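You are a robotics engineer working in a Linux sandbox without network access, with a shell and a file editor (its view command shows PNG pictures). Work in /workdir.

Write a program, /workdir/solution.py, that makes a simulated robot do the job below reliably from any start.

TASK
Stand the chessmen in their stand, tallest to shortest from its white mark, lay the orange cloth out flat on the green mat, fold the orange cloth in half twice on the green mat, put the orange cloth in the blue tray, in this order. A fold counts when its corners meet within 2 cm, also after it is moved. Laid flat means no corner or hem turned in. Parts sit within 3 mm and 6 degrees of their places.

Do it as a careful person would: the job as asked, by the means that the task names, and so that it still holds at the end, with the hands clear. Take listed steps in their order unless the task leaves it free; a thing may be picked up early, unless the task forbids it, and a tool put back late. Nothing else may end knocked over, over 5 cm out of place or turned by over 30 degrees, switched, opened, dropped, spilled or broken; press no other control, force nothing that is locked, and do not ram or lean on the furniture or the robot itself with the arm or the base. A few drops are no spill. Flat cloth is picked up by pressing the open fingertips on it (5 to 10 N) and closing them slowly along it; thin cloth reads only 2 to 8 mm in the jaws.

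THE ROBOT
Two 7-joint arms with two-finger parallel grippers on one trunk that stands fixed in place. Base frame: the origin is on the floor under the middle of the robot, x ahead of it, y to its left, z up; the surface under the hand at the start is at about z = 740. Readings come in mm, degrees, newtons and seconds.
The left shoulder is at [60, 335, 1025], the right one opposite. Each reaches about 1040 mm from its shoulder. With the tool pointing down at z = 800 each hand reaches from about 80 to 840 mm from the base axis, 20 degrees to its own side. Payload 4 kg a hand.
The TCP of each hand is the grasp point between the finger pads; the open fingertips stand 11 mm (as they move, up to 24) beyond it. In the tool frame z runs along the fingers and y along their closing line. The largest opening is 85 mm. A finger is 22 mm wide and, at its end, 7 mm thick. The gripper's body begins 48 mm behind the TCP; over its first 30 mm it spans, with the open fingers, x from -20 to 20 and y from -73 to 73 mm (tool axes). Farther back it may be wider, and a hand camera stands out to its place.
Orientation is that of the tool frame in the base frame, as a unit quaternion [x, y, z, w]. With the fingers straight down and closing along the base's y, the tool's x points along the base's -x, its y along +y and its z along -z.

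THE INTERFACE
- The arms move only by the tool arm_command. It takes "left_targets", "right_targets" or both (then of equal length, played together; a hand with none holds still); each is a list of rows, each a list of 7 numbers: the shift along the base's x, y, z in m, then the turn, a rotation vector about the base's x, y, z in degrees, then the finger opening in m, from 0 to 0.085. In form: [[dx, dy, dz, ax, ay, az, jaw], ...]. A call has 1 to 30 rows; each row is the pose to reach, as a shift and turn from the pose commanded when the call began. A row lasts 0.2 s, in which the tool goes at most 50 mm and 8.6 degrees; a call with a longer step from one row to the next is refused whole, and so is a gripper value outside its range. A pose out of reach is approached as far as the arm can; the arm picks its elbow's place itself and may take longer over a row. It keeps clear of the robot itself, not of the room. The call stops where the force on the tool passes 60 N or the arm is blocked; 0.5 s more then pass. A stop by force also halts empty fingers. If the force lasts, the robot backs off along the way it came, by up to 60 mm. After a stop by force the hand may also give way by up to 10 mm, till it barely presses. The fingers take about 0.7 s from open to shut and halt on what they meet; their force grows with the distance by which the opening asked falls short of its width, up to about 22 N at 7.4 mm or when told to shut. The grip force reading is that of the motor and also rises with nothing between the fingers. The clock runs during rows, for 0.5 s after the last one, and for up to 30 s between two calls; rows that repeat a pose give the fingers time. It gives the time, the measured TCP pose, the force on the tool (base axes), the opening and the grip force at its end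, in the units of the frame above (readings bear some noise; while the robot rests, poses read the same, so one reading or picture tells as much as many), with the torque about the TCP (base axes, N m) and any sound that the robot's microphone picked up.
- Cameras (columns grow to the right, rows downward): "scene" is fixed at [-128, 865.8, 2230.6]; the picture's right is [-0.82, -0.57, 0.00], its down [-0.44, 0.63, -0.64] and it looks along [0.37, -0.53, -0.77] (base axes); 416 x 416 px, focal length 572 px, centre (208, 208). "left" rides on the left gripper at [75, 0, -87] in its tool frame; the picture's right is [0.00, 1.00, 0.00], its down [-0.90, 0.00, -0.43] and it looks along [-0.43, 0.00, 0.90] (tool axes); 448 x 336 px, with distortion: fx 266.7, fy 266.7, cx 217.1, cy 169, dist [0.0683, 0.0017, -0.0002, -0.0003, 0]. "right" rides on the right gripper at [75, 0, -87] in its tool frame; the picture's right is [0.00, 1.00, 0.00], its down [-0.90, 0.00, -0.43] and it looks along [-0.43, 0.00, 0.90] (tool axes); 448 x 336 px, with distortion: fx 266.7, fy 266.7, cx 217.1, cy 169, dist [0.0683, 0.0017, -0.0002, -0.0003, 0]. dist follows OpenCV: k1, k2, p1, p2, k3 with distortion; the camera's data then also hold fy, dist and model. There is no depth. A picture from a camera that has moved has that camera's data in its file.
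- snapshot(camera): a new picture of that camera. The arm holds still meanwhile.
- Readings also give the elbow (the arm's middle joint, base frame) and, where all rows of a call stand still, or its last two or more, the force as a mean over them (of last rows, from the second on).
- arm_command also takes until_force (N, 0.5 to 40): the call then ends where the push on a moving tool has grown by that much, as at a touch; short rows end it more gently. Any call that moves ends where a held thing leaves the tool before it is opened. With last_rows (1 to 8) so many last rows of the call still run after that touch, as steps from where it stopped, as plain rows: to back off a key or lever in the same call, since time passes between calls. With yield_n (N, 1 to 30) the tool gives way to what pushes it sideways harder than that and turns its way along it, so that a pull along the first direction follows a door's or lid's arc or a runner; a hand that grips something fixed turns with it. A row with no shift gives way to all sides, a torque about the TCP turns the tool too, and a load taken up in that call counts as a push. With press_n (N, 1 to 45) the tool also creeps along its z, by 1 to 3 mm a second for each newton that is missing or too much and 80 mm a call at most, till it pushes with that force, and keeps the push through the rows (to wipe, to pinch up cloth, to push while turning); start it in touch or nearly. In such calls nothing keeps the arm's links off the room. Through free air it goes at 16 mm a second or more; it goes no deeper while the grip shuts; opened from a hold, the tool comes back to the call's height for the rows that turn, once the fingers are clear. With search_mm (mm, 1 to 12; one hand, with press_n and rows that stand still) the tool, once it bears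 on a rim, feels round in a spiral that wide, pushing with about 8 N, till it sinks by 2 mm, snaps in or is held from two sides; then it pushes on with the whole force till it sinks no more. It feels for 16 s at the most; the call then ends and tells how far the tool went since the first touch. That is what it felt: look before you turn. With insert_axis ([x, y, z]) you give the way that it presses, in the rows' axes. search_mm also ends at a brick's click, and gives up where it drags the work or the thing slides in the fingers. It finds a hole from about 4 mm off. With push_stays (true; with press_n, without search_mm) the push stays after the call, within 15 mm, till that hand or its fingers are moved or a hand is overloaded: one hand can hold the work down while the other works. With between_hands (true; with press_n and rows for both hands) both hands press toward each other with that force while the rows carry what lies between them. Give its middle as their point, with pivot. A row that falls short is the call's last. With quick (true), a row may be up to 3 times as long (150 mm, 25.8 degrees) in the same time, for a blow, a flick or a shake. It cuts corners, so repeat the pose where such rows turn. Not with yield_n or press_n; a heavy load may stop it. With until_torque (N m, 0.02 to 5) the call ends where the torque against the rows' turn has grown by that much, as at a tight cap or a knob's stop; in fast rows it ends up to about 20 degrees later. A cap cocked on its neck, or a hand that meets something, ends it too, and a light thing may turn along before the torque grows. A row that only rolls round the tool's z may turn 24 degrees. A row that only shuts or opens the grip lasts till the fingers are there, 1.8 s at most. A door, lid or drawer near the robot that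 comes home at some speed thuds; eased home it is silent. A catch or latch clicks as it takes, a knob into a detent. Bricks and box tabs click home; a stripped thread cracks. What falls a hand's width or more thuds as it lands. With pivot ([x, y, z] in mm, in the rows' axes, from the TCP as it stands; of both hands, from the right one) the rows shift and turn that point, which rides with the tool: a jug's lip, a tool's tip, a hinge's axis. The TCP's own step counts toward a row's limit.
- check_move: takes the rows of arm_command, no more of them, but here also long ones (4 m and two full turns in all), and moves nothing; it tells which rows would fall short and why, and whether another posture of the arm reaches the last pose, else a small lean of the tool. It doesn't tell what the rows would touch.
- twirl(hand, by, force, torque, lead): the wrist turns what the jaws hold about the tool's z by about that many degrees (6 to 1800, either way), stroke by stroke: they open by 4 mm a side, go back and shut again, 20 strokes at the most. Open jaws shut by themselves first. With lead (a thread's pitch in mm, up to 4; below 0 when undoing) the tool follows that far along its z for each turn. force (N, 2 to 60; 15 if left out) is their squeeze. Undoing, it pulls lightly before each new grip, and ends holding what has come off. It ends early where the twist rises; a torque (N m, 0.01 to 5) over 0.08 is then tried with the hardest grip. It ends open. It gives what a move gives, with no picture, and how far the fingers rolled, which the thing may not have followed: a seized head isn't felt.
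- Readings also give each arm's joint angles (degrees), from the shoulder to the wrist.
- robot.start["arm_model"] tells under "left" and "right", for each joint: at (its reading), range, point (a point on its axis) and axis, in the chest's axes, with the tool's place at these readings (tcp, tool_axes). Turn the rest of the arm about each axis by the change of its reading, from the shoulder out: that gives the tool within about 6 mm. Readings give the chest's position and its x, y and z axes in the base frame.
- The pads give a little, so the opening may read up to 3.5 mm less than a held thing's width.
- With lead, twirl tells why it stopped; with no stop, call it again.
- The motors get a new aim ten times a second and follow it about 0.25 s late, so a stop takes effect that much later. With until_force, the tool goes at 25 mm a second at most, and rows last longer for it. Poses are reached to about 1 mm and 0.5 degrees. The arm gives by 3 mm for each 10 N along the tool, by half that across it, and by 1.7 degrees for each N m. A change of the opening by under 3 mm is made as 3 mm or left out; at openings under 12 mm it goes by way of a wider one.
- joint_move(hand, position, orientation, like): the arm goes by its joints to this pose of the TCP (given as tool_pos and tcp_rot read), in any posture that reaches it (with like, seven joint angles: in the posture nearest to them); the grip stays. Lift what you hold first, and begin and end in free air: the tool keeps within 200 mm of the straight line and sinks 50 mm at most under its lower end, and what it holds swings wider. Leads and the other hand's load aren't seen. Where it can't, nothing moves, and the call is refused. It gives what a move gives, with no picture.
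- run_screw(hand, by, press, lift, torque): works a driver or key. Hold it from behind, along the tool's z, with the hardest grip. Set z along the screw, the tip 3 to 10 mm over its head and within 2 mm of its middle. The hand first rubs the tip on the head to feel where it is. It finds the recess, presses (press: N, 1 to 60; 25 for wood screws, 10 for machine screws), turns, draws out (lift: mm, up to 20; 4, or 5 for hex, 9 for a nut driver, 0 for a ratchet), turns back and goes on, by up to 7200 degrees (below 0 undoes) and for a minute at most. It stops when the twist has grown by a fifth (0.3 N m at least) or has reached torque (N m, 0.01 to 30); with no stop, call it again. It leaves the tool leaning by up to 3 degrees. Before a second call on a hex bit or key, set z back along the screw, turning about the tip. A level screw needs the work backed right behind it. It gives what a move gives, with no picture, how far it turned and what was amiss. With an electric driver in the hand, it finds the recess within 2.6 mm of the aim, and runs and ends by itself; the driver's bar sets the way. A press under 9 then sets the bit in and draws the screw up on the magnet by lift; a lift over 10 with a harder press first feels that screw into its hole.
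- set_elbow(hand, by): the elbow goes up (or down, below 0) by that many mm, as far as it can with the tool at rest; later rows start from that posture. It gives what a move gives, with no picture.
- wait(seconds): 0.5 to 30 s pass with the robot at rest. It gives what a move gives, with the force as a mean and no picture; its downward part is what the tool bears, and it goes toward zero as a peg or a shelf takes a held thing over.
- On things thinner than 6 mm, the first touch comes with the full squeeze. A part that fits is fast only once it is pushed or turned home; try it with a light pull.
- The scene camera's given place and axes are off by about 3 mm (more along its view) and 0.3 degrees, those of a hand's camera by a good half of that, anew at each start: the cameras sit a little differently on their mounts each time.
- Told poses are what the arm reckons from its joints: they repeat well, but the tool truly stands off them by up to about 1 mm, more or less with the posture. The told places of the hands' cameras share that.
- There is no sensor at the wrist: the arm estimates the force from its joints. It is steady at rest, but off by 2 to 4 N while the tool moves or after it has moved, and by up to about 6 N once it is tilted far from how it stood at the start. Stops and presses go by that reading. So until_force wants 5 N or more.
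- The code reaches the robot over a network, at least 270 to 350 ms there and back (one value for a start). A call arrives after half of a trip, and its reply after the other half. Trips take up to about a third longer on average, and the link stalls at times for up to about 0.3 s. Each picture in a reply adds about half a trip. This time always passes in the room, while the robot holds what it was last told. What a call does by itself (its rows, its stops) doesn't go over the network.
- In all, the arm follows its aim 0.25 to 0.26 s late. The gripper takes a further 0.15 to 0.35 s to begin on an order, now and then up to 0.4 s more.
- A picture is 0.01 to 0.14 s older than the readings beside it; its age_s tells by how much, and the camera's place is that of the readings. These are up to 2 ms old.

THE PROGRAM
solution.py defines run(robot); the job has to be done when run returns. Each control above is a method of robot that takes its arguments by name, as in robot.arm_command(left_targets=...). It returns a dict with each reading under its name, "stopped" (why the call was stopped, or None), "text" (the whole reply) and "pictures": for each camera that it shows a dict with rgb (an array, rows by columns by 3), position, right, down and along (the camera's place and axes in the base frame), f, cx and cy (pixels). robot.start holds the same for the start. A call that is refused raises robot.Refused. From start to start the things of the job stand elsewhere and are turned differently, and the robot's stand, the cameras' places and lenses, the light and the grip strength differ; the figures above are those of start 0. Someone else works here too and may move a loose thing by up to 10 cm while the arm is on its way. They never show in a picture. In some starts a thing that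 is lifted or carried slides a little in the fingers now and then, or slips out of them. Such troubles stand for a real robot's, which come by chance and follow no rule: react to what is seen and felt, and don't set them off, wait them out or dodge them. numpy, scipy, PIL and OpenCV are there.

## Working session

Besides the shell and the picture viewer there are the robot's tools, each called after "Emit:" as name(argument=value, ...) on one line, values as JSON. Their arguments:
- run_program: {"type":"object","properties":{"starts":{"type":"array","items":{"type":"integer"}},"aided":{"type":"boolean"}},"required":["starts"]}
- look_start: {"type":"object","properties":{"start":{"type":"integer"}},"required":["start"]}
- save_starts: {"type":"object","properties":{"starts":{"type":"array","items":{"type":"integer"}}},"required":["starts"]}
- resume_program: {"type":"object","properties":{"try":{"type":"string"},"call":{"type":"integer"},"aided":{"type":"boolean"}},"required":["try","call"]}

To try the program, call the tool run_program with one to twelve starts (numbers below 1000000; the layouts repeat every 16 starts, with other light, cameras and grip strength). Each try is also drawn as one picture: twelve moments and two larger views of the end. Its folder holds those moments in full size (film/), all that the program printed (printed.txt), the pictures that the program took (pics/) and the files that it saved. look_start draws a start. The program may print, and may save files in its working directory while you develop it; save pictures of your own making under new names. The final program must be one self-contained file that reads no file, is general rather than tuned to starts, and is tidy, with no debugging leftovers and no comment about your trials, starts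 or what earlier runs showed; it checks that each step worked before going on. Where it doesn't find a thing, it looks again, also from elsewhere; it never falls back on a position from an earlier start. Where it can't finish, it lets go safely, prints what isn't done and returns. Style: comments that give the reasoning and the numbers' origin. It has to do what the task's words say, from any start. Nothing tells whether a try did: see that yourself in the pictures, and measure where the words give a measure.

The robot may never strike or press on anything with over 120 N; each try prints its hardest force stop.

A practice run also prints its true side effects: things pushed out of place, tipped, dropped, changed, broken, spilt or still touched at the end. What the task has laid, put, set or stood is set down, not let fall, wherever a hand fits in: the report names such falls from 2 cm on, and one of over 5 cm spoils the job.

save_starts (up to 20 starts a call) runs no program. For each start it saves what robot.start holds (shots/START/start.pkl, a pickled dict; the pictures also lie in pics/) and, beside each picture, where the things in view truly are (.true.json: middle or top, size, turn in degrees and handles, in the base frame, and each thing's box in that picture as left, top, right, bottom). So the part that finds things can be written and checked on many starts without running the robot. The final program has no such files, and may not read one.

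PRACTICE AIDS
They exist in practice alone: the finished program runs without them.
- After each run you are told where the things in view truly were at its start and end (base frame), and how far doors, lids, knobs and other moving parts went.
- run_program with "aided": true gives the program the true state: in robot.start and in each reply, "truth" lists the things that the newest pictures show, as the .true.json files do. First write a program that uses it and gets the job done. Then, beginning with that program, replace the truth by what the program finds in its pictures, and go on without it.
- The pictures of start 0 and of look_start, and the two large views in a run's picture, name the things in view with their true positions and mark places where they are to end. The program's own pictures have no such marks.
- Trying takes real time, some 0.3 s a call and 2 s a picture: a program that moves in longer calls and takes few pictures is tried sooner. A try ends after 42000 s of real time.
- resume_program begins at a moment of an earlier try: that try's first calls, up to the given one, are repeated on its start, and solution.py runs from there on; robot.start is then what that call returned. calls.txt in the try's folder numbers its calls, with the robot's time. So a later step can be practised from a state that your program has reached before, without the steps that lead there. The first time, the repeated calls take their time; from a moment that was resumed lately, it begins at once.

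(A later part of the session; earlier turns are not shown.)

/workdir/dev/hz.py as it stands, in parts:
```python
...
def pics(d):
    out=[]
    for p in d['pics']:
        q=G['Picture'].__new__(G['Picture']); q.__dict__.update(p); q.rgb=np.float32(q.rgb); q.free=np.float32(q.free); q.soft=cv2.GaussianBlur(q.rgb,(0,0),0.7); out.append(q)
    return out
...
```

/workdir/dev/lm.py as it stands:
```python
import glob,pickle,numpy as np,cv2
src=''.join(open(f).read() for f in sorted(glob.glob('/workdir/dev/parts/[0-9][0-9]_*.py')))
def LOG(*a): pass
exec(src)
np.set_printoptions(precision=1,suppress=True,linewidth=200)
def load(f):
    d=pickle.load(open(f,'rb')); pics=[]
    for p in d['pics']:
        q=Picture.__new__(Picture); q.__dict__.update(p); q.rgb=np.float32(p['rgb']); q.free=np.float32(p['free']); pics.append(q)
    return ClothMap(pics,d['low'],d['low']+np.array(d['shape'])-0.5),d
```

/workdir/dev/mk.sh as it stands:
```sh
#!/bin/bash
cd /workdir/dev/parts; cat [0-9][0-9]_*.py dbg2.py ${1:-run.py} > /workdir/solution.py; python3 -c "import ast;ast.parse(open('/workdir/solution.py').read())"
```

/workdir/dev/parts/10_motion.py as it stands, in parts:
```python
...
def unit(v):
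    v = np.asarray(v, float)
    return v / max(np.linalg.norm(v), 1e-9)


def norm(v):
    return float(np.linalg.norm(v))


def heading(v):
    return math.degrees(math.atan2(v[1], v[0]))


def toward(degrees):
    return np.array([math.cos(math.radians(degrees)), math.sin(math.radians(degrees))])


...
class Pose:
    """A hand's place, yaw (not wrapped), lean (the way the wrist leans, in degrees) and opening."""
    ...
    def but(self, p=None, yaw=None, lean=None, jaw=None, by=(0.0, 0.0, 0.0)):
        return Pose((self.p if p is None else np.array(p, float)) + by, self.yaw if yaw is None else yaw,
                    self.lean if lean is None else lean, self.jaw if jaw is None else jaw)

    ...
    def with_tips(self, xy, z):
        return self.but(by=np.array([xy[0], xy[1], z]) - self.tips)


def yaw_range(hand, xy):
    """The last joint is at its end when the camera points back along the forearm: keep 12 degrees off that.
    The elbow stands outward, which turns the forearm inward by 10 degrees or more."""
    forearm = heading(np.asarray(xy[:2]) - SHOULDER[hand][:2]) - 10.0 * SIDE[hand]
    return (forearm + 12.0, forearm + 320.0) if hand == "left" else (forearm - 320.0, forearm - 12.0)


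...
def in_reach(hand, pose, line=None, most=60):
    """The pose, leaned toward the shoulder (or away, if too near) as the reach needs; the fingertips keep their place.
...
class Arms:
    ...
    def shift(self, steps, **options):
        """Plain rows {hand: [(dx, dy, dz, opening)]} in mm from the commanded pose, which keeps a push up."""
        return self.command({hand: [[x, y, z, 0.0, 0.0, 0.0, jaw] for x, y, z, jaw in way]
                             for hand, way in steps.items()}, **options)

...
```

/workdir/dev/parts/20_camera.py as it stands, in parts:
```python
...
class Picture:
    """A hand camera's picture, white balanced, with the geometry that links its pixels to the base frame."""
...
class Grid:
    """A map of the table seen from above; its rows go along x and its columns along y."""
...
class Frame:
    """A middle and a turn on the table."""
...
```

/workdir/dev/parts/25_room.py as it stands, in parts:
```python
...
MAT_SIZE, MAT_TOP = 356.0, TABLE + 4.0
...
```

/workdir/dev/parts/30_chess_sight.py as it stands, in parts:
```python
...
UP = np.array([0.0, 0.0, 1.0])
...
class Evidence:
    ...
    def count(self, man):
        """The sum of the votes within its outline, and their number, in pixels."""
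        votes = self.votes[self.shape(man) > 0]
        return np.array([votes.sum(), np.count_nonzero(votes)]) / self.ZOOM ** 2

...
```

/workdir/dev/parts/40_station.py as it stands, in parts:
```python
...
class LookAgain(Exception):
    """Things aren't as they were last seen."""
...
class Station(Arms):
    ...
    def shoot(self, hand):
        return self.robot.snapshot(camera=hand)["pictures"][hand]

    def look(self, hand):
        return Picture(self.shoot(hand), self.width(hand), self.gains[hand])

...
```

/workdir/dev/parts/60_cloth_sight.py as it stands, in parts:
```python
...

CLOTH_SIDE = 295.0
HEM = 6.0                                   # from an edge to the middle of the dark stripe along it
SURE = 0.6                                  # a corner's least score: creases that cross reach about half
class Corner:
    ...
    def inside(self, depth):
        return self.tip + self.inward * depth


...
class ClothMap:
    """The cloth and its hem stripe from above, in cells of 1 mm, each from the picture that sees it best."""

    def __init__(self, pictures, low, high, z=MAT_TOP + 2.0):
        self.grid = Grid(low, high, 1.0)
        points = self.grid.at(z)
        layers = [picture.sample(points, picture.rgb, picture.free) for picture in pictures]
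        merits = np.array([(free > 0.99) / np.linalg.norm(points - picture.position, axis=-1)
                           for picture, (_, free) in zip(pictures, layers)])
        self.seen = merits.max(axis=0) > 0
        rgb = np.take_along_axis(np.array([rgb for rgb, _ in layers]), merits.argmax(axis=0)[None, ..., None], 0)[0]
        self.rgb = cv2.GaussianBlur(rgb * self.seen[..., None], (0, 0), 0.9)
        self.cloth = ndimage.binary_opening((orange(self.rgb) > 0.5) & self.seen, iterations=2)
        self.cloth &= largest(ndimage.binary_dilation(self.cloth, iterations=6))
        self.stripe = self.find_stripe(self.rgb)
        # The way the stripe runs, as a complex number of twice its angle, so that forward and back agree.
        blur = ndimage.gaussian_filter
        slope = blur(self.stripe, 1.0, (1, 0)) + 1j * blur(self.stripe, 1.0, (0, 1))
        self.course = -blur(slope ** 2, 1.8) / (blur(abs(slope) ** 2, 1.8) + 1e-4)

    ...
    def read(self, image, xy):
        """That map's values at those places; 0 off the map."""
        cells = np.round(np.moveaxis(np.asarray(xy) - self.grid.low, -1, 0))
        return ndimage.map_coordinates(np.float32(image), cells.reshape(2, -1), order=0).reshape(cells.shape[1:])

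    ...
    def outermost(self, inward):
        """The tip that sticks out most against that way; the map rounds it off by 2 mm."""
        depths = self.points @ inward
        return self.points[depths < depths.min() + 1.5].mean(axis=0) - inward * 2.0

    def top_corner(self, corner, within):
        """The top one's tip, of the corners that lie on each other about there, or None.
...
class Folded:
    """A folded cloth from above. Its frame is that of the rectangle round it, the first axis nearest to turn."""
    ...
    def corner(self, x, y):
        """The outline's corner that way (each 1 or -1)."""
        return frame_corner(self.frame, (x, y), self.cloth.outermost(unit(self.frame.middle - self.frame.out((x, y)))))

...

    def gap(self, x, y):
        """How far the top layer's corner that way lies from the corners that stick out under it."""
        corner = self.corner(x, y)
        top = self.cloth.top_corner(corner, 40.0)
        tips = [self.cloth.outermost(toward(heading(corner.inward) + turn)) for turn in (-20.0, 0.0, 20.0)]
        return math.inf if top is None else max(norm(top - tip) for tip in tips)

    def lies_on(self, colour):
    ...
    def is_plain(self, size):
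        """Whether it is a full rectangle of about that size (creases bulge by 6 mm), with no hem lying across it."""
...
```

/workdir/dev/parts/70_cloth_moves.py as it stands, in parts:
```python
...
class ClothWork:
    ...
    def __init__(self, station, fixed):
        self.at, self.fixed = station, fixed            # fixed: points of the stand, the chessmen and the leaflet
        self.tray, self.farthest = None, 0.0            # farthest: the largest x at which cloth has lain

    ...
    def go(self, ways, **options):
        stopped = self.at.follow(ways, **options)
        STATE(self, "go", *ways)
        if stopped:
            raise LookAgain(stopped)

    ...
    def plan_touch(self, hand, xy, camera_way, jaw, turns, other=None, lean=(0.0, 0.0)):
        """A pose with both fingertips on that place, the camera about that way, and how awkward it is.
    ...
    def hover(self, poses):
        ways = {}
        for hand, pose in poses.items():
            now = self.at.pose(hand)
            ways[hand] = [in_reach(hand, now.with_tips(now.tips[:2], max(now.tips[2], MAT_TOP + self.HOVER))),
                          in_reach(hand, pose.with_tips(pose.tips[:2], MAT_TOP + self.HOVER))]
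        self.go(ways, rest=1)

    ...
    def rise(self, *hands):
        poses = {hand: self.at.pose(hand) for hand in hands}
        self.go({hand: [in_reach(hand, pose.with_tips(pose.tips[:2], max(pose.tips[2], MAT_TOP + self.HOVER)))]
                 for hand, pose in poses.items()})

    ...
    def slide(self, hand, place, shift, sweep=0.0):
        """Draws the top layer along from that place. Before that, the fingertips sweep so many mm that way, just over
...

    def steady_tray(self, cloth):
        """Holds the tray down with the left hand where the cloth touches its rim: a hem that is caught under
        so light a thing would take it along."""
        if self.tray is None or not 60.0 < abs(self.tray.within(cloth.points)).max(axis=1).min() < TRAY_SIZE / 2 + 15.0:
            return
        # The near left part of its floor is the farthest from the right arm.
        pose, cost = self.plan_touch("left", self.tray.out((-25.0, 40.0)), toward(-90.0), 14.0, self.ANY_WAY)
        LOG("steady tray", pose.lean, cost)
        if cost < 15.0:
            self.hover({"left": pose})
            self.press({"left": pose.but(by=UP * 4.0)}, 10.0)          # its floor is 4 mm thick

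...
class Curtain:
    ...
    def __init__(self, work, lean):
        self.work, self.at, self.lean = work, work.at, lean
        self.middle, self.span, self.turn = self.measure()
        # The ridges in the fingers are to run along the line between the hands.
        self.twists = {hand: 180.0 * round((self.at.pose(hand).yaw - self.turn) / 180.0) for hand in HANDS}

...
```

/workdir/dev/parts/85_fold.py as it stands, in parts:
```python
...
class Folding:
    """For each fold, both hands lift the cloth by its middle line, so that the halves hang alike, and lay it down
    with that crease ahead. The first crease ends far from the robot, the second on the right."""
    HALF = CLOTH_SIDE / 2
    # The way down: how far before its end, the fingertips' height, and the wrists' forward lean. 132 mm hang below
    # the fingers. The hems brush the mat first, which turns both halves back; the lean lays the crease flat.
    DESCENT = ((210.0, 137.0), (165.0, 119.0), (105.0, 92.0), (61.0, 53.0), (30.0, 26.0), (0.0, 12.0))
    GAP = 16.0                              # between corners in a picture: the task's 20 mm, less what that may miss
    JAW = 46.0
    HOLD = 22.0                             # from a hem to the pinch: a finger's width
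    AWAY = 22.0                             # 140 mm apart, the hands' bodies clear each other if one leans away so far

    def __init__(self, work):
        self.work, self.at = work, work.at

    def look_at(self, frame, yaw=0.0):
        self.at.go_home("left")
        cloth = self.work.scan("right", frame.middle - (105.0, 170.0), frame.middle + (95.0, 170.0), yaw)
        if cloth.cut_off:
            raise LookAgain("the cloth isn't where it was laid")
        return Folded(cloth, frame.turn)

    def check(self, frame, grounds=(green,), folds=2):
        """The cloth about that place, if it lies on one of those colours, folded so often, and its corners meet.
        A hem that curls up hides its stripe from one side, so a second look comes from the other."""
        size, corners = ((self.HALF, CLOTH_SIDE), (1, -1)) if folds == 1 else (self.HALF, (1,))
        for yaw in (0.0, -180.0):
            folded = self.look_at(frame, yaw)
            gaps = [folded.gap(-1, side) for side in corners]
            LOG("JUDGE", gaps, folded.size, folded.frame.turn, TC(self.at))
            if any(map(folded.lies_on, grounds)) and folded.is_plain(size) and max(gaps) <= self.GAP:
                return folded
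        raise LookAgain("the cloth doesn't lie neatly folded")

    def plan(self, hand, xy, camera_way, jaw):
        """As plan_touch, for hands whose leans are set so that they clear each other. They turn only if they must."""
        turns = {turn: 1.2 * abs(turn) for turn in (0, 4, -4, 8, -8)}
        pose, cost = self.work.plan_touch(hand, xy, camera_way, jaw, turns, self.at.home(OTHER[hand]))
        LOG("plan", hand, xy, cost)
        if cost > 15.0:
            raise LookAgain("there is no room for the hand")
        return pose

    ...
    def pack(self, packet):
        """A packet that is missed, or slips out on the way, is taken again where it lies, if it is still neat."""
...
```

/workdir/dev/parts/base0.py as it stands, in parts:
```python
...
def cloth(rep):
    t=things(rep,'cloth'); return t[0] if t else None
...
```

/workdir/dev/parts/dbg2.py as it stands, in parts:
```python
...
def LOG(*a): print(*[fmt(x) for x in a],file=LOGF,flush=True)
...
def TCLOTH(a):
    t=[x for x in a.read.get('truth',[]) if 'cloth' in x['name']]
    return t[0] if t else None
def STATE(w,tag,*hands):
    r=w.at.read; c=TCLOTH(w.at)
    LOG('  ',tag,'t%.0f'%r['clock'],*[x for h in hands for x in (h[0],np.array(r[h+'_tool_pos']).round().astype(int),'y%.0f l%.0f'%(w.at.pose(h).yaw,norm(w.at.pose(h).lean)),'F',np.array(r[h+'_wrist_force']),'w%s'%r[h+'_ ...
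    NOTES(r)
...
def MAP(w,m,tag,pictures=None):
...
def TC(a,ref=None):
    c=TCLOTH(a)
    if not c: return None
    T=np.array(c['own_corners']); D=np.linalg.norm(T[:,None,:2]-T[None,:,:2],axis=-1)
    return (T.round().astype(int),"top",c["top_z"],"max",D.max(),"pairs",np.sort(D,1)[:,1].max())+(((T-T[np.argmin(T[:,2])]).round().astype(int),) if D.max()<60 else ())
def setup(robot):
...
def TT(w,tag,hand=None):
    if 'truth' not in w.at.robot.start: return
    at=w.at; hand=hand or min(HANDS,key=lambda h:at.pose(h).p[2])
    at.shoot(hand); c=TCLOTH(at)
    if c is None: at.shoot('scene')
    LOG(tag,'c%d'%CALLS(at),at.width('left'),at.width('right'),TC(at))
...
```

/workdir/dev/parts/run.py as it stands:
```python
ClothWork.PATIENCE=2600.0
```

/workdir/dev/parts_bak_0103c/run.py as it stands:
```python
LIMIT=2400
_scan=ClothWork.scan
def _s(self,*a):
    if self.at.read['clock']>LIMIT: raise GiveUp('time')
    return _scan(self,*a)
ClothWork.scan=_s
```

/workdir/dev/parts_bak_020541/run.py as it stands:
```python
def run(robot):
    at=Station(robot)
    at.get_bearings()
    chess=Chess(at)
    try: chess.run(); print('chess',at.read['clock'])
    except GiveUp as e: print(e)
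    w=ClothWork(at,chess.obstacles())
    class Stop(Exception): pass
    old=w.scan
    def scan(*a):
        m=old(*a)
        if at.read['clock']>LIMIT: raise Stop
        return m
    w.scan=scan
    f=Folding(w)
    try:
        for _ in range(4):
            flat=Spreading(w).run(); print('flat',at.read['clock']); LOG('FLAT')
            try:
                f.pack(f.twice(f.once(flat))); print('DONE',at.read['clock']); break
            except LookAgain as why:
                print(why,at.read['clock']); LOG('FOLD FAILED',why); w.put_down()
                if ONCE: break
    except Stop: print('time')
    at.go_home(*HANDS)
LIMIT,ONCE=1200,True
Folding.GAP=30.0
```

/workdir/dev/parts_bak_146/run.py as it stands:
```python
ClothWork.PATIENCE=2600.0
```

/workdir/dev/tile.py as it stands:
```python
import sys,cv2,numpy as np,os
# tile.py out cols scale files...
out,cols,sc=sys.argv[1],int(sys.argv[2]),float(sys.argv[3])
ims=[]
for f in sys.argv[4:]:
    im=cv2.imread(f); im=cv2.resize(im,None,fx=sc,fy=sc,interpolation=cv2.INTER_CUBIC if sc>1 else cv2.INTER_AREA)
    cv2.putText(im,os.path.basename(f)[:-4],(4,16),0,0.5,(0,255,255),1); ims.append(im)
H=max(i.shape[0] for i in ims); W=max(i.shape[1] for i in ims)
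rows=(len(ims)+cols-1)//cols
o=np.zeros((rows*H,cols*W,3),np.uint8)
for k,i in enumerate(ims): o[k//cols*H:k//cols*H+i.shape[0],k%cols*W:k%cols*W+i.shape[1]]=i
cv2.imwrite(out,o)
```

View /tmp/t.png

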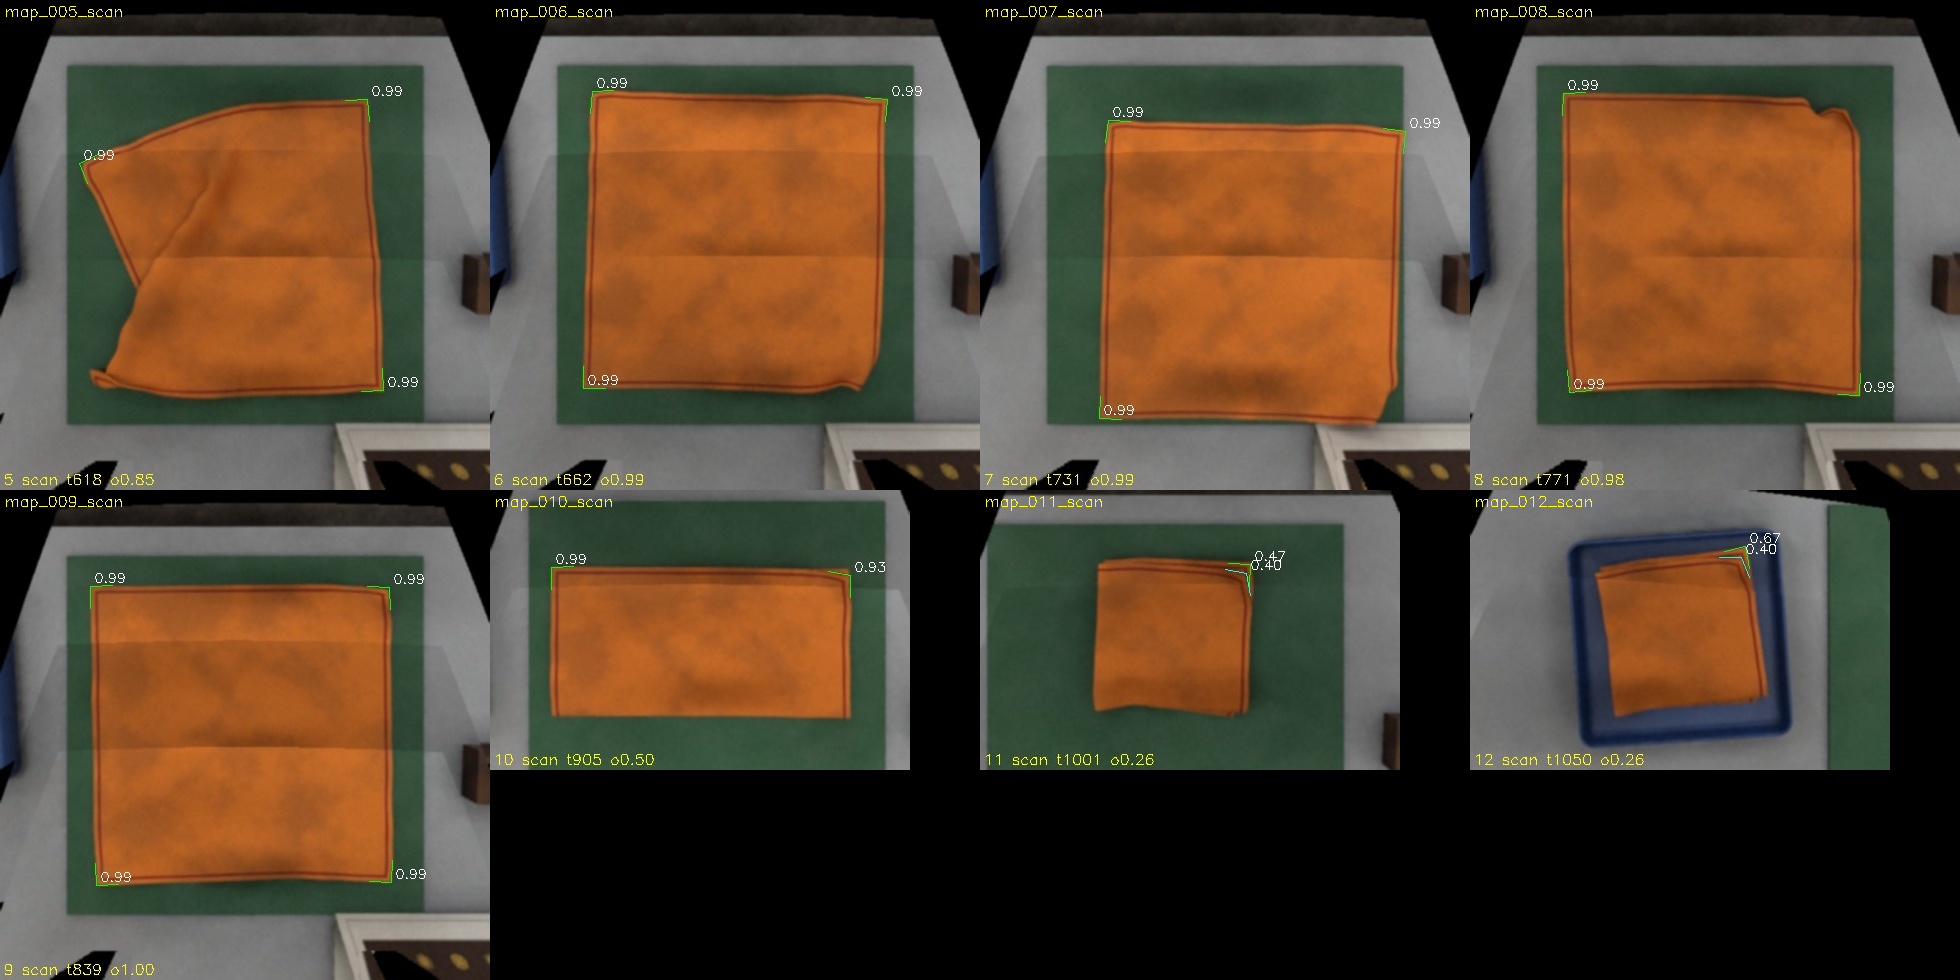

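```bash
cd /workdir && awk 'NR>=482 && NR<=488' runs/147_start187/calls.txt; cat > dev/parts/e.py <<'E'
def views(w,f,tag):
    at=w.at; at.shoot('right'); T=np.array(TCLOTH(at)['centre'][:2])
    packet=f.look_at(Frame(T,0.0)); c=packet.corner(-1,1); pics=[]
    for dx,dy,z in ((10,-90,150),(10,90,150),(10,0,150)):
        w.go({'right':[in_reach('right',Pose((c.tip[0]+dx,c.tip[1]+dy,MAT_TOP+z),np.clip(0,*yaw_range('right',c.tip))))]},rest=1)
        pics.append(at.look('right'))
    MAP(w,ClothMap(pics,c.tip-90,c.tip+90),tag,pics)
    return packet,c
def run(robot):
    at,w=setup(robot); f=Folding(w)
    packet,c=views(w,f,'before'); TT(w,'PACKET','right')
    def press(depth,force,rows):
        pose,cost=w.plan_touch('right',c.inside(depth),toward(at.pose('right').yaw+180.0),14.0,w.ANY_WAY)
        w.hover({'right':pose}); w.press({'right':pose.but(by=UP*4)},7.0)
        at.shift({'right':[(0,0,0,14.0)]*rows},press_n=force); STATE(w,'pressed','right')
        w.rise('right'); TT(w,'PRESS %s %s %s'%(depth,force,rows),'right')
    press(30,15,10)
    press(18,15,10)
    press(25,35,28)
    w.slide('right',c.inside(18.0),-c.inward*2.0,45.0); TT(w,'SLID','right')
    robot.wait(seconds=30); TT(w,'WAITED','right')
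    views(w,f,'after')
E
bash dev/mk.sh e.py
```

```text
482 996.6 s arm_command
483 998.3 s arm_command
484 998.6 s snapshot
485 1001.1 s arm_command
486 1001.5 s snapshot
487 1004.5 s arm_command
488 1004.9 s snapshot
```

Emit:
resume_program(try="147_start187", call=486, aided=true)

```text
start 187: the program ran to its end; ended at 1105 s after 56 calls; force stops 0; side effects: none; picture: runs/148_start187/film.png
truly, at the start (base frame, mm): walnut display stand middle [602.0, 321.0, 750.0], turned -92.0 degrees; brass king middle [528.0, 257.0, 780.0], turned -113.0 degrees; brass queen middle [675.0, 309.0, 775.0], turned 61.0 degrees; brass bishop middle [497.0, 357.0, 770.0], turned 107.0 degrees; brass rook middle [509.0, 404.0, 765.0], turned -150.0 degrees; brass pawn middle [488.0, 209.0, 761.0], turned 68.0 degrees; brass pawn middle [432.0, 379.0, 761.0], turned 122.0 degrees; orange cloth middle [775.0, -300.0, 757.0], its own corners [[711.0, -237.0, 744.0], [679.0, -324.0, 754.0], [867.0, -311.0, 741.0], [822.0, -199.0, 742.0]], 32% lying open; green mat top [562.0, -30.0, 744.0], turned 90.0 degrees; blue tray top [511.0, -360.0, 744.0], turned 94.0 degrees; blue tray middle [511.0, -360.0, 752.0], turned -86.0 degrees; chessmen leaflet middle [836.0, 270.0, 873.0], turned -90.0 degrees
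truly, at the end (base frame, mm): walnut display stand middle [603.0, 321.0, 750.0], turned -92.0 degrees; brass king middle [607.0, 426.0, 792.0], turned -14.0 degrees; brass queen middle [605.0, 384.0, 787.0], turned 68.0 degrees; brass bishop middle [604.0, 342.0, 782.0], turned 118.0 degrees; brass rook middle [602.0, 300.0, 777.0], turned 118.0 degrees; brass pawn middle [601.0, 258.0, 773.0], turned 76.0 degrees; brass pawn middle [599.0, 216.0, 773.0], turned 128.0 degrees; orange cloth middle [487.0, -12.0, 748.0], its own corners [[425.0, 50.0, 745.0], [413.0, 58.0, 761.0], [411.0, 60.0, 745.0], [431.0, 58.0, 745.0]], 28% lying open; green mat top [562.0, -30.0, 744.0], turned 90.0 degrees; blue tray top [511.0, -360.0, 744.0], turned 94.0 degrees; red tape gun middle [458.0, 747.0, 769.0], turned 5.0 degrees
```

```bash
cd /workdir && grep "^PACKET\|^PRESS\|^SLID\|^WAITED\|pressed" runs/148_start187/log.txt | cut -c1-220
```

```text
PACKET c1016 22.30 85.20 [[[425 50 745] [431 48 766] [420 56 748] [431 58 745]] top 766.00 max 13.60 pairs 10.00 [[0 0 0] [6 -2 21] [-5 6 3] [6 8 0]]]
  pressed t1026 r [440 33 773] y0 l0 F [-3.2 -3.8 14.3] w14.4
PRESS 30 15 10 c1027 22.30 13.90 [[[425 50 745] [430 50 763] [419 56 748] [431 58 745]] top 763.00 max 12.53 pairs 8.49 [[0 0 0] [5 0 18] [-6 6 3] [6 8 0]]]
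  pressed t1035 r [431 42 772] y0 l1 F [-3.3 -3.3 14.8] w14.4
PRESS 18 15 10 c1037 22.30 13.90 [[[425 50 745] [430 49 759] [420 56 748] [431 58 745]] top 762.00 max 12.21 pairs 9.06 [[0 0 0] [5 -1 14] [-5 6 3] [6 8 0]]]
  pressed t1048 r [437 40 772] y0 l1 F [-5.2 -4.2 34.5] w13.2
PRESS 25 35 28 c1050 22.30 12.50 [[[425 50 745] [428 48 761] [420 55 749] [431 58 745]] top 762.00 max 11.40 pairs 10.00 [[0 0 0] [3 -2 16] [-5 5 4] [6 8 0]]]
SLID c1060 22.30 12.50 [[[425 50 745] [413 58 761] [411 60 745] [431 58 745]] top 767.00 max 20.10 pairs 10.00 [[0 0 0] [-12 8 16] [-14 10 0] [6 8 0]]]
WAITED c1060 22.30 12.50 [[[425 50 745] [413 58 761] [411 60 745] [431 58 745]] top 767.00 max 20.10 pairs 10.00 [[0 0 0] [-12 8 16] [-14 10 0] [6 8 0]]]
```

```bash
cd /workdir && ls runs/148_start187/*.pkl; cat > /tmp/h.py <<'E'
exec(open('/workdir/dev/lm.py').read())
import sys
def pics_of(d):
    out=[]
    for p in d['pics']:
        q=Picture.__new__(Picture); q.__dict__.update(p); q.rgb=np.float32(p['rgb']); q.free=np.float32(p['free']); out.append(q)
    return out
fs=sorted(f for r in sys.argv[1:] for f in glob.glob('runs/%s/map*.pkl'%r)); rows=[]
for a,b in zip(fs,fs[1:]):
    if 'scan' not in a or 'scan' in b: continue
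    m,d=load(a); F=Folded(m,0.0); c=F.corner(-1,1); d=pickle.load(open(b,'rb'))
    print(b,d['truth'] and np.array(d['truth']['own_corners']).tolist(),'gap',F.gap(-1,1)); row=[]; tops=[]
    for p in pics_of(d):
        one=ClothMap([p],c.tip-80,c.tip+80); top=one.top_corner(c,45.0); tops.append(top)
        im=np.ascontiguousarray(np.clip(one.rgb,0,255)[...,::-1]); im[one.stripe>0.5]=(255,255,255)
        im=cv2.resize(im,None,fx=2,fy=2)
        if top is not None: cv2.circle(im,tuple(int(v) for v in (top-one.grid.low)[::-1]*2),3,(255,0,255),-1)
        row.append(im[:320,:320]); print('   ',p.position,top)
    P=pics_of(d)
    if tops[0] is not None and tops[1] is not None:
        base=P[1].position[:2]-P[0].position[:2]; s=(tops[0]-tops[1])@unit(base); part=s/(s+norm(base))
        print('   rise',part*(P[0].position[2]-746),tops[0]+(P[0].position[:2]-tops[0])*part)
    rows.append(np.hstack(row))
cv2.imwrite('/tmp/t.png',np.uint8(np.vstack(rows)))
E
python3 /tmp/h.py 148_start187
```

```text
runs/148_start187/map_001_scan.pkl
runs/148_start187/map_002_before.pkl
runs/148_start187/map_003_scan.pkl
runs/148_start187/map_004_after.pkl
runs/148_start187/map_002_before.pkl [[425.0, 50.0, 745.0], [431.0, 48.0, 766.0], [420.0, 56.0, 748.0], [431.0, 58.0, 745.0]] gap 14.923645557543336
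    [354.3 -35.9 981. ] [434.6  54.2]
    [353.7 144.4 980.2] [419.4  54.4]
    [353.8  54.5 980.6] [432.7  46.2]
   rise -0.3534684928106037 [434.7  54.3]
runs/148_start187/map_004_after.pkl [[425.0, 50.0, 745.0], [413.0, 58.0, 761.0], [411.0, 60.0, 745.0], [431.0, 58.0, 745.0]] gap 4.61356039170625
    [344.3 -31.2 981.5] [414.5  62.6]
    [345.8 149.  979.9] [415.9  58.3]
    [345.5  58.3 980.2] [413.7  56.9]
   rise 5.490521161841963 [412.8  60.4]
```

View /tmp/t.png

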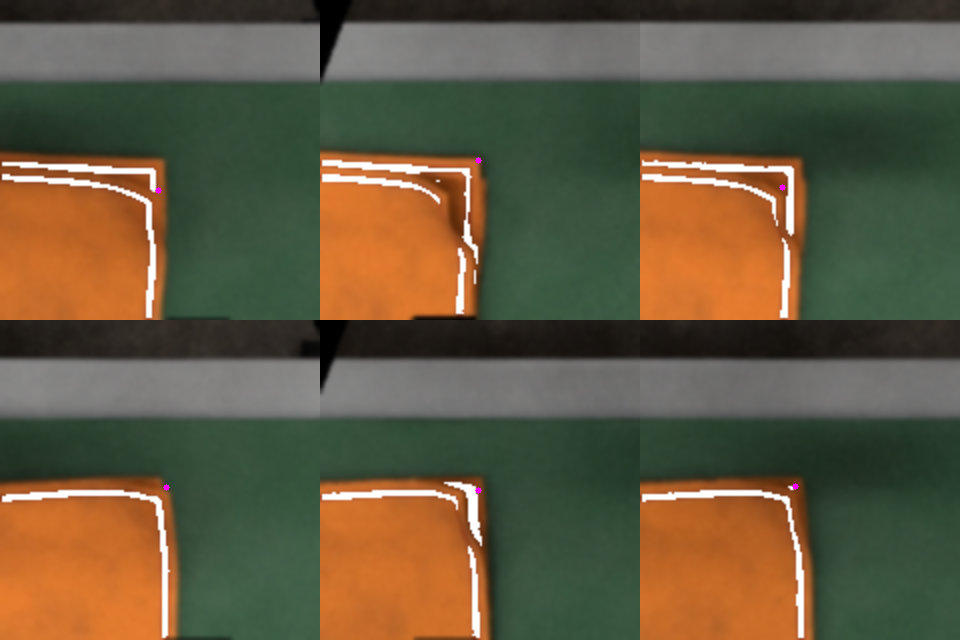

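```bash
cd /workdir && cp -r dev/parts dev/parts_bak_147 && python3 - <<'E'
def sub(f,a,b):
    p='dev/parts/'+f; s=open(p).read(); assert s.count(a)==1,(f,a,s.count(a)); open(p,'w').write(s.replace(a,b))
sub('60_cloth_sight.py','''    def gap(self, x, y):
        """How far the top layer's corner that way lies from the corners that stick out under it."""
        corner = self.corner(x, y)
        top = self.cloth.top_corner(corner, 40.0)
        tips = [self.cloth.outermost(toward(heading(corner.inward) + turn)) for turn in (-20.0, 0.0, 20.0)]
        return math.inf if top is None else max(norm(top - tip) for tip in tips)
''','''    def gap(self, corner, top):
        """How far the top layer's tip, height included, is from the tips that stick out under it at that corner."""
        tips = [self.cloth.outermost(toward(heading(corner.inward) + turn)) for turn in (-20.0, 0.0, 20.0)]
        return max(norm(top - (*tip, CLOTH_TOP)) for tip in tips)
''')
sub('60_cloth_sight.py','''CLOTH_SIDE = 295.0
''','''CLOTH_SIDE, CLOTH_TOP = 295.0, MAT_TOP + 2.0
''')
sub('60_cloth_sight.py','''    def __init__(self, pictures, low, high, z=MAT_TOP + 2.0):
        self.grid = Grid(low, high, 1.0)
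        points = self.grid.at(z)
''','''    def __init__(self, pictures, low, high):
        self.grid = Grid(low, high, 1.0)
        points = self.grid.at(CLOTH_TOP)
''')
sub('70_cloth_moves.py','''    def steady_tray(self, cloth):
''','''    def pat(self, hand, place):
        """Presses on a pile of up to four layers for two seconds, if there is room: that eases a curl by a third."""
        pose, cost = self.plan_touch(hand, place, toward(self.at.pose(hand).yaw + 180.0), 14.0, self.ANY_WAY)
        LOG("pat", place, cost)
        if cost < 6.0:
            self.hover({hand: pose})
            self.press({hand: pose.with_tips(place, MAT_TOP + 4.0)}, 7.0)
            self.at.shift({hand: [(0, 0, 0, pose.jaw)] * 10}, press_n=15.0)
            self.rise(hand)

    def steady_tray(self, cloth):
''')
sub('85_fold.py','''    GAP = 16.0                              # between corners in a picture: the task's 20 mm, less what that may miss
''','''    GAP = 17.0                              # between corners as seen: the task's 20 mm, less what pictures may miss
    CURLED = MAT_TOP + 13.0                 # four loose layers are 10 mm high
''')
s=open('dev/parts/85_fold.py').read()
a=s.index('    def check(self'); b=s.index('    def plan(self, hand')
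s=s[:a]+'''    def top_tip(self, corner):
        """The top layer's tip at that corner, where the rays of two views meet; None unless both show it.
        They come from over the cloth, since a corner that curls up hides its stripe from outside."""
        tips, rays = [], []
        for aside in (0.0, math.copysign(110.0, corner.inward[1])):
            xy = corner.tip + (45.0, aside)
            pose = Pose((*xy, MAT_TOP + 150.0), np.clip(0.0, *yaw_range("right", xy)))
            self.work.go({"right": [in_reach("right", pose)]}, rest=1)
            picture = self.at.look("right")
            MAP(self.work, ClothMap([picture], corner.tip - 80.0, corner.tip + 80.0), "tip", [picture])
            tip = ClothMap([picture], corner.tip - 80.0, corner.tip + 80.0).top_corner(corner, 40.0)
            if tip is None:
                return None
            tips.append(np.append(tip, CLOTH_TOP))
            rays.append(picture.position - tips[-1])
        parts = np.linalg.lstsq(np.transpose(rays), tips[1] - tips[0], rcond=None)[0]
        return tips[0] + rays[0] * parts[0]

    def corners_meet(self, folded, side):
        """Whether the near corners on that side meet. A top one that curls up is pressed down first."""
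        corner = folded.corner(-1, side)
        top = self.top_tip(corner)
        LOG("JUDGE", top, top is not None and folded.gap(corner, top), TC(self.at))
        if top is None or top[2] > self.CURLED:
            self.work.pat("right", corner.inside(16.0) if top is None else top[:2] + corner.inward * 7.0)
            top = self.top_tip(corner)
            LOG("JUDGE again", top, top is not None and folded.gap(corner, top), TC(self.at))
        return top is not None and folded.gap(corner, top) <= self.GAP

    def check(self, frame, grounds=(green,), folds=2):
        """The cloth about that place, if it lies on one of those colours, folded so often, and its corners meet.
        Beginning anew takes long, so a second look from the other side comes before that."""
        size, sides = ((self.HALF, CLOTH_SIDE), (1, -1)) if folds == 1 else (self.HALF, (1,))
        for yaw in (0.0, -180.0):
            folded = self.look_at(frame, yaw)
            if (any(map(folded.lies_on, grounds)) and folded.is_plain(size)
                    and all(self.corners_meet(folded, side) for side in sides)):
                return folded
        raise LookAgain("the cloth doesn't lie neatly folded")

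'''+s[b:]
open('dev/parts/85_fold.py','w').write(s)
E
grep -n "ClothMap(" dev/parts/[0-9][0-9]_*.py | cut -c1-150
cat > dev/parts/e.py <<'E'
def run(robot):
    at,w=setup(robot); f=Folding(w); T=np.array(TCLOTH(at)['centre'][:2])
    Folding.GAP=30.0
    packet=f.check(Frame(T,0.0))
    f.pack(packet)
E
bash dev/mk.sh e.py
```

```text
dev/parts/70_cloth_moves.py:50:        cloth = ClothMap(pictures, low - 40.0, high + 40.0)
dev/parts/80_spread.py:49:            close = ClothMap([self.at.look("right")], corner.tip - 90.0, corner.tip + 90.0)
dev/parts/85_fold.py:37:            MAP(self.work, ClothMap([picture], corner.tip - 80.0, corner.tip + 80.0), "tip", [picture])
dev/parts/85_fold.py:38:            tip = ClothMap([picture], corner.tip - 80.0, corner.tip + 80.0).top_corner(corner, 40.0)
```

Emit:
resume_program(try="147_start187", call=486, aided=true)

```text
start 187: the program ran to its end; ended at 1094 s after 57 calls; force stops 0; side effects: none; picture: runs/149_start187/film.png
truly, at the start (base frame, mm): walnut display stand middle [602.0, 321.0, 750.0], turned -92.0 degrees; brass king middle [528.0, 257.0, 780.0], turned -113.0 degrees; brass queen middle [675.0, 309.0, 775.0], turned 61.0 degrees; brass bishop middle [497.0, 357.0, 770.0], turned 107.0 degrees; brass rook middle [509.0, 404.0, 765.0], turned -150.0 degrees; brass pawn middle [488.0, 209.0, 761.0], turned 68.0 degrees; brass pawn middle [432.0, 379.0, 761.0], turned 122.0 degrees; orange cloth middle [775.0, -300.0, 757.0], its own corners [[711.0, -237.0, 744.0], [679.0, -324.0, 754.0], [867.0, -311.0, 741.0], [822.0, -199.0, 742.0]], 32% lying open; green mat top [562.0, -30.0, 744.0], turned 90.0 degrees; blue tray top [511.0, -360.0, 744.0], turned 94.0 degrees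; blue tray middle [511.0, -360.0, 752.0], turned -86.0 degrees; chessmen leaflet middle [836.0, 270.0, 873.0], turned -90.0 degrees
truly, at the end (base frame, mm): walnut display stand middle [603.0, 321.0, 750.0], turned -92.0 degrees; brass king middle [607.0, 426.0, 792.0], turned -14.0 degrees; brass queen middle [605.0, 384.0, 787.0], turned 68.0 degrees; brass bishop middle [604.0, 342.0, 782.0], turned 118.0 degrees; brass rook middle [602.0, 300.0, 777.0], turned 118.0 degrees; brass pawn middle [601.0, 258.0, 773.0], turned 76.0 degrees; brass pawn middle [599.0, 216.0, 773.0], turned 128.0 degrees; orange cloth middle [508.0, -359.0, 748.0], its own corners [[436.0, -298.0, 745.0], [438.0, -301.0, 762.0], [430.0, -295.0, 749.0], [440.0, -292.0, 745.0]], 27% lying open; green mat top [562.0, -30.0, 744.0], turned 90.0 degrees; blue tray top [511.0, -360.0, 744.0], turned 94.0 degrees; blue tray middle [511.0, -360.0, 752.0], turned -86.0 degrees; red tape gun middle [458.0, 747.0, 769.0], turned 5.0 degrees
```

```bash
cd /workdir && grep "^JUDGE\|^pat\|^IN TRAY\| > " runs/149_start187/log.txt | cut -c1-200; python3 dev/tile.py /tmp/t.png 8 1.3 runs/149_start187/map*tip.jpg
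```

```text
JUDGE [426.8 46.2 765.5] 23.07 [[[425 50 745] [431 48 766] [420 56 748] [431 58 745]] top 766.00 max 13.60 pairs 10.00 [[0 0 0] [6 -2 21] [-5 6 3] [6 8 0]]]
pat [431.5 41.1] 0.00
JUDGE again [426. 46.8 760.7] 18.56 [[[425 50 745] [430 49 762] [420 56 749] [431 58 745]] top 764.00 max 12.21 pairs 9.06 [[0 0 0] [5 -1 17] [-5 6 4] [6 8 0]]]
JUDGE [433.9 -303. 762.1] 18.68 [[[435 -299 745] [438 -300 763] [429 -295 748] [439 -293 745]] top 764.00 max 10.30 pairs 7.21 [[0 0 0] [3 -1 18] [-6 4 3] [4 6 0]]]
pat [439.3 -307.5] 0.00
JUDGE again [432.2 -304.9 764.1] 21.03 [[[436 -298 745] [438 -301 762] [430 -295 749] [440 -292 745]] top 762.00 max 10.44 pairs 7.21 [[0 0 0] [2 -3 17] [-6 3 4] [4 6 0]]]
IN TRAY [-78.1 -81.1] [74.4 75.4] 1.46
```

```bash
cd /workdir && python3 - <<'E'
def sub(f,a,b):
    p='dev/parts/'+f; s=open(p).read(); assert s.count(a)==1,(f,a,s.count(a)); open(p,'w').write(s.replace(a,b))
sub('85_fold.py','''            self.work.pat("right", corner.inside(16.0) if top is None else top[:2] + corner.inward * 7.0)
''','''            for depth in (19.0, 5.0):       # the bend, then the tip
                self.work.pat("right", (corner.inside(10.0) if top is None else top[:2]) + corner.inward * depth)
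''')
E
bash dev/mk.sh e.py
```

```text
(no output)
```

Emit:
resume_program(try="147_start187", call=486, aided=true)

```text
start 187: the program ran to its end; ended at 1115 s after 67 calls; force stops 0; side effects: none; picture: runs/150_start187/film.png
truly, at the start (base frame, mm): walnut display stand middle [602.0, 321.0, 750.0], turned -92.0 degrees; brass king middle [528.0, 257.0, 780.0], turned -113.0 degrees; brass queen middle [675.0, 309.0, 775.0], turned 61.0 degrees; brass bishop middle [497.0, 357.0, 770.0], turned 107.0 degrees; brass rook middle [509.0, 404.0, 765.0], turned -150.0 degrees; brass pawn middle [488.0, 209.0, 761.0], turned 68.0 degrees; brass pawn middle [432.0, 379.0, 761.0], turned 122.0 degrees; orange cloth middle [775.0, -300.0, 757.0], its own corners [[711.0, -237.0, 744.0], [679.0, -324.0, 754.0], [867.0, -311.0, 741.0], [822.0, -199.0, 742.0]], 32% lying open; green mat top [562.0, -30.0, 744.0], turned 90.0 degrees; blue tray top [511.0, -360.0, 744.0], turned 94.0 degrees; blue tray middle [511.0, -360.0, 752.0], turned -86.0 degrees; chessmen leaflet middle [836.0, 270.0, 873.0], turned -90.0 degrees
truly, at the end (base frame, mm): walnut display stand middle [603.0, 321.0, 750.0], turned -92.0 degrees; brass king middle [607.0, 426.0, 792.0], turned -14.0 degrees; brass queen middle [605.0, 384.0, 787.0], turned 68.0 degrees; brass bishop middle [604.0, 342.0, 782.0], turned 118.0 degrees; brass rook middle [602.0, 300.0, 777.0], turned 118.0 degrees; brass pawn middle [601.0, 258.0, 773.0], turned 76.0 degrees; brass pawn middle [599.0, 216.0, 773.0], turned 128.0 degrees; orange cloth middle [507.0, -357.0, 748.0], its own corners [[433.0, -299.0, 745.0], [436.0, -299.0, 761.0], [427.0, -294.0, 748.0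], [437.0, -292.0, 745.0]], 27% lying open; green mat top [562.0, -30.0, 744.0], turned 90.0 degrees; blue tray top [511.0, -360.0, 744.0], turned 94.0 degrees; blue tray middle [511.0, -360.0, 752.0], turned -86.0 degrees; red tape gun middle [458.0, 747.0, 769.0], turned 5.0 degrees
```

```bash
cd /workdir && grep "^JUDGE\|^pat\|^IN TRAY\| > " runs/150_start187/log.txt | cut -c1-200
```

```text
JUDGE [426.7 46.3 765.4] 22.91 [[[425 50 745] [431 48 766] [420 56 748] [431 58 745]] top 766.00 max 13.60 pairs 10.00 [[0 0 0] [6 -2 21] [-5 6 3] [6 8 0]]]
pat [439.5 32.4] 0.00
pat [430. 42.7] 0.00
JUDGE again [425.1 46.3 760.2] 18.07 [[[425 50 745] [430 49 760] [419 56 748] [431 58 745]] top 762.00 max 13.04 pairs 9.06 [[0 0 0] [5 -1 15] [-6 6 3] [6 8 0]]]
JUDGE [430.6 -302.6 760.4] 17.12 [[[432 -299 745] [435 -300 761] [426 -295 748] [436 -293 745]] top 764.00 max 10.30 pairs 7.21 [[0 0 0] [3 -1 16] [-6 4 3] [4 6 0]]]
pat [445.7 -314.2] 0.00
pat [434.6 -305.6] 0.00
JUDGE again [430.9 -302.3 760.9] 17.56 [[[433 -299 745] [436 -299 761] [427 -294 748] [437 -292 745]] top 764.00 max 10.30 pairs 7.81 [[0 0 0] [3 0 16] [-6 5 3] [4 7 0]]]
IN TRAY [-81.8 -80.2] [75.7 80.3] 3.44
```

```bash
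cd /workdir && bash dev/mk.sh run.py && python3 dev/undef.py u; cat > dev/gaps.py <<'E'
import sys,re,json,itertools,numpy as np
# usage: paste "start: [[..],[..],[..],[..]]" lines on stdin
for l in sys.stdin:
    s,c=l.split(':'); c=np.array(json.loads(c),float)
    print(s,'3D %.1f'%max(np.linalg.norm(a-b) for a,b in itertools.combinations(c,2)))
E
```

```text
unused setup
```

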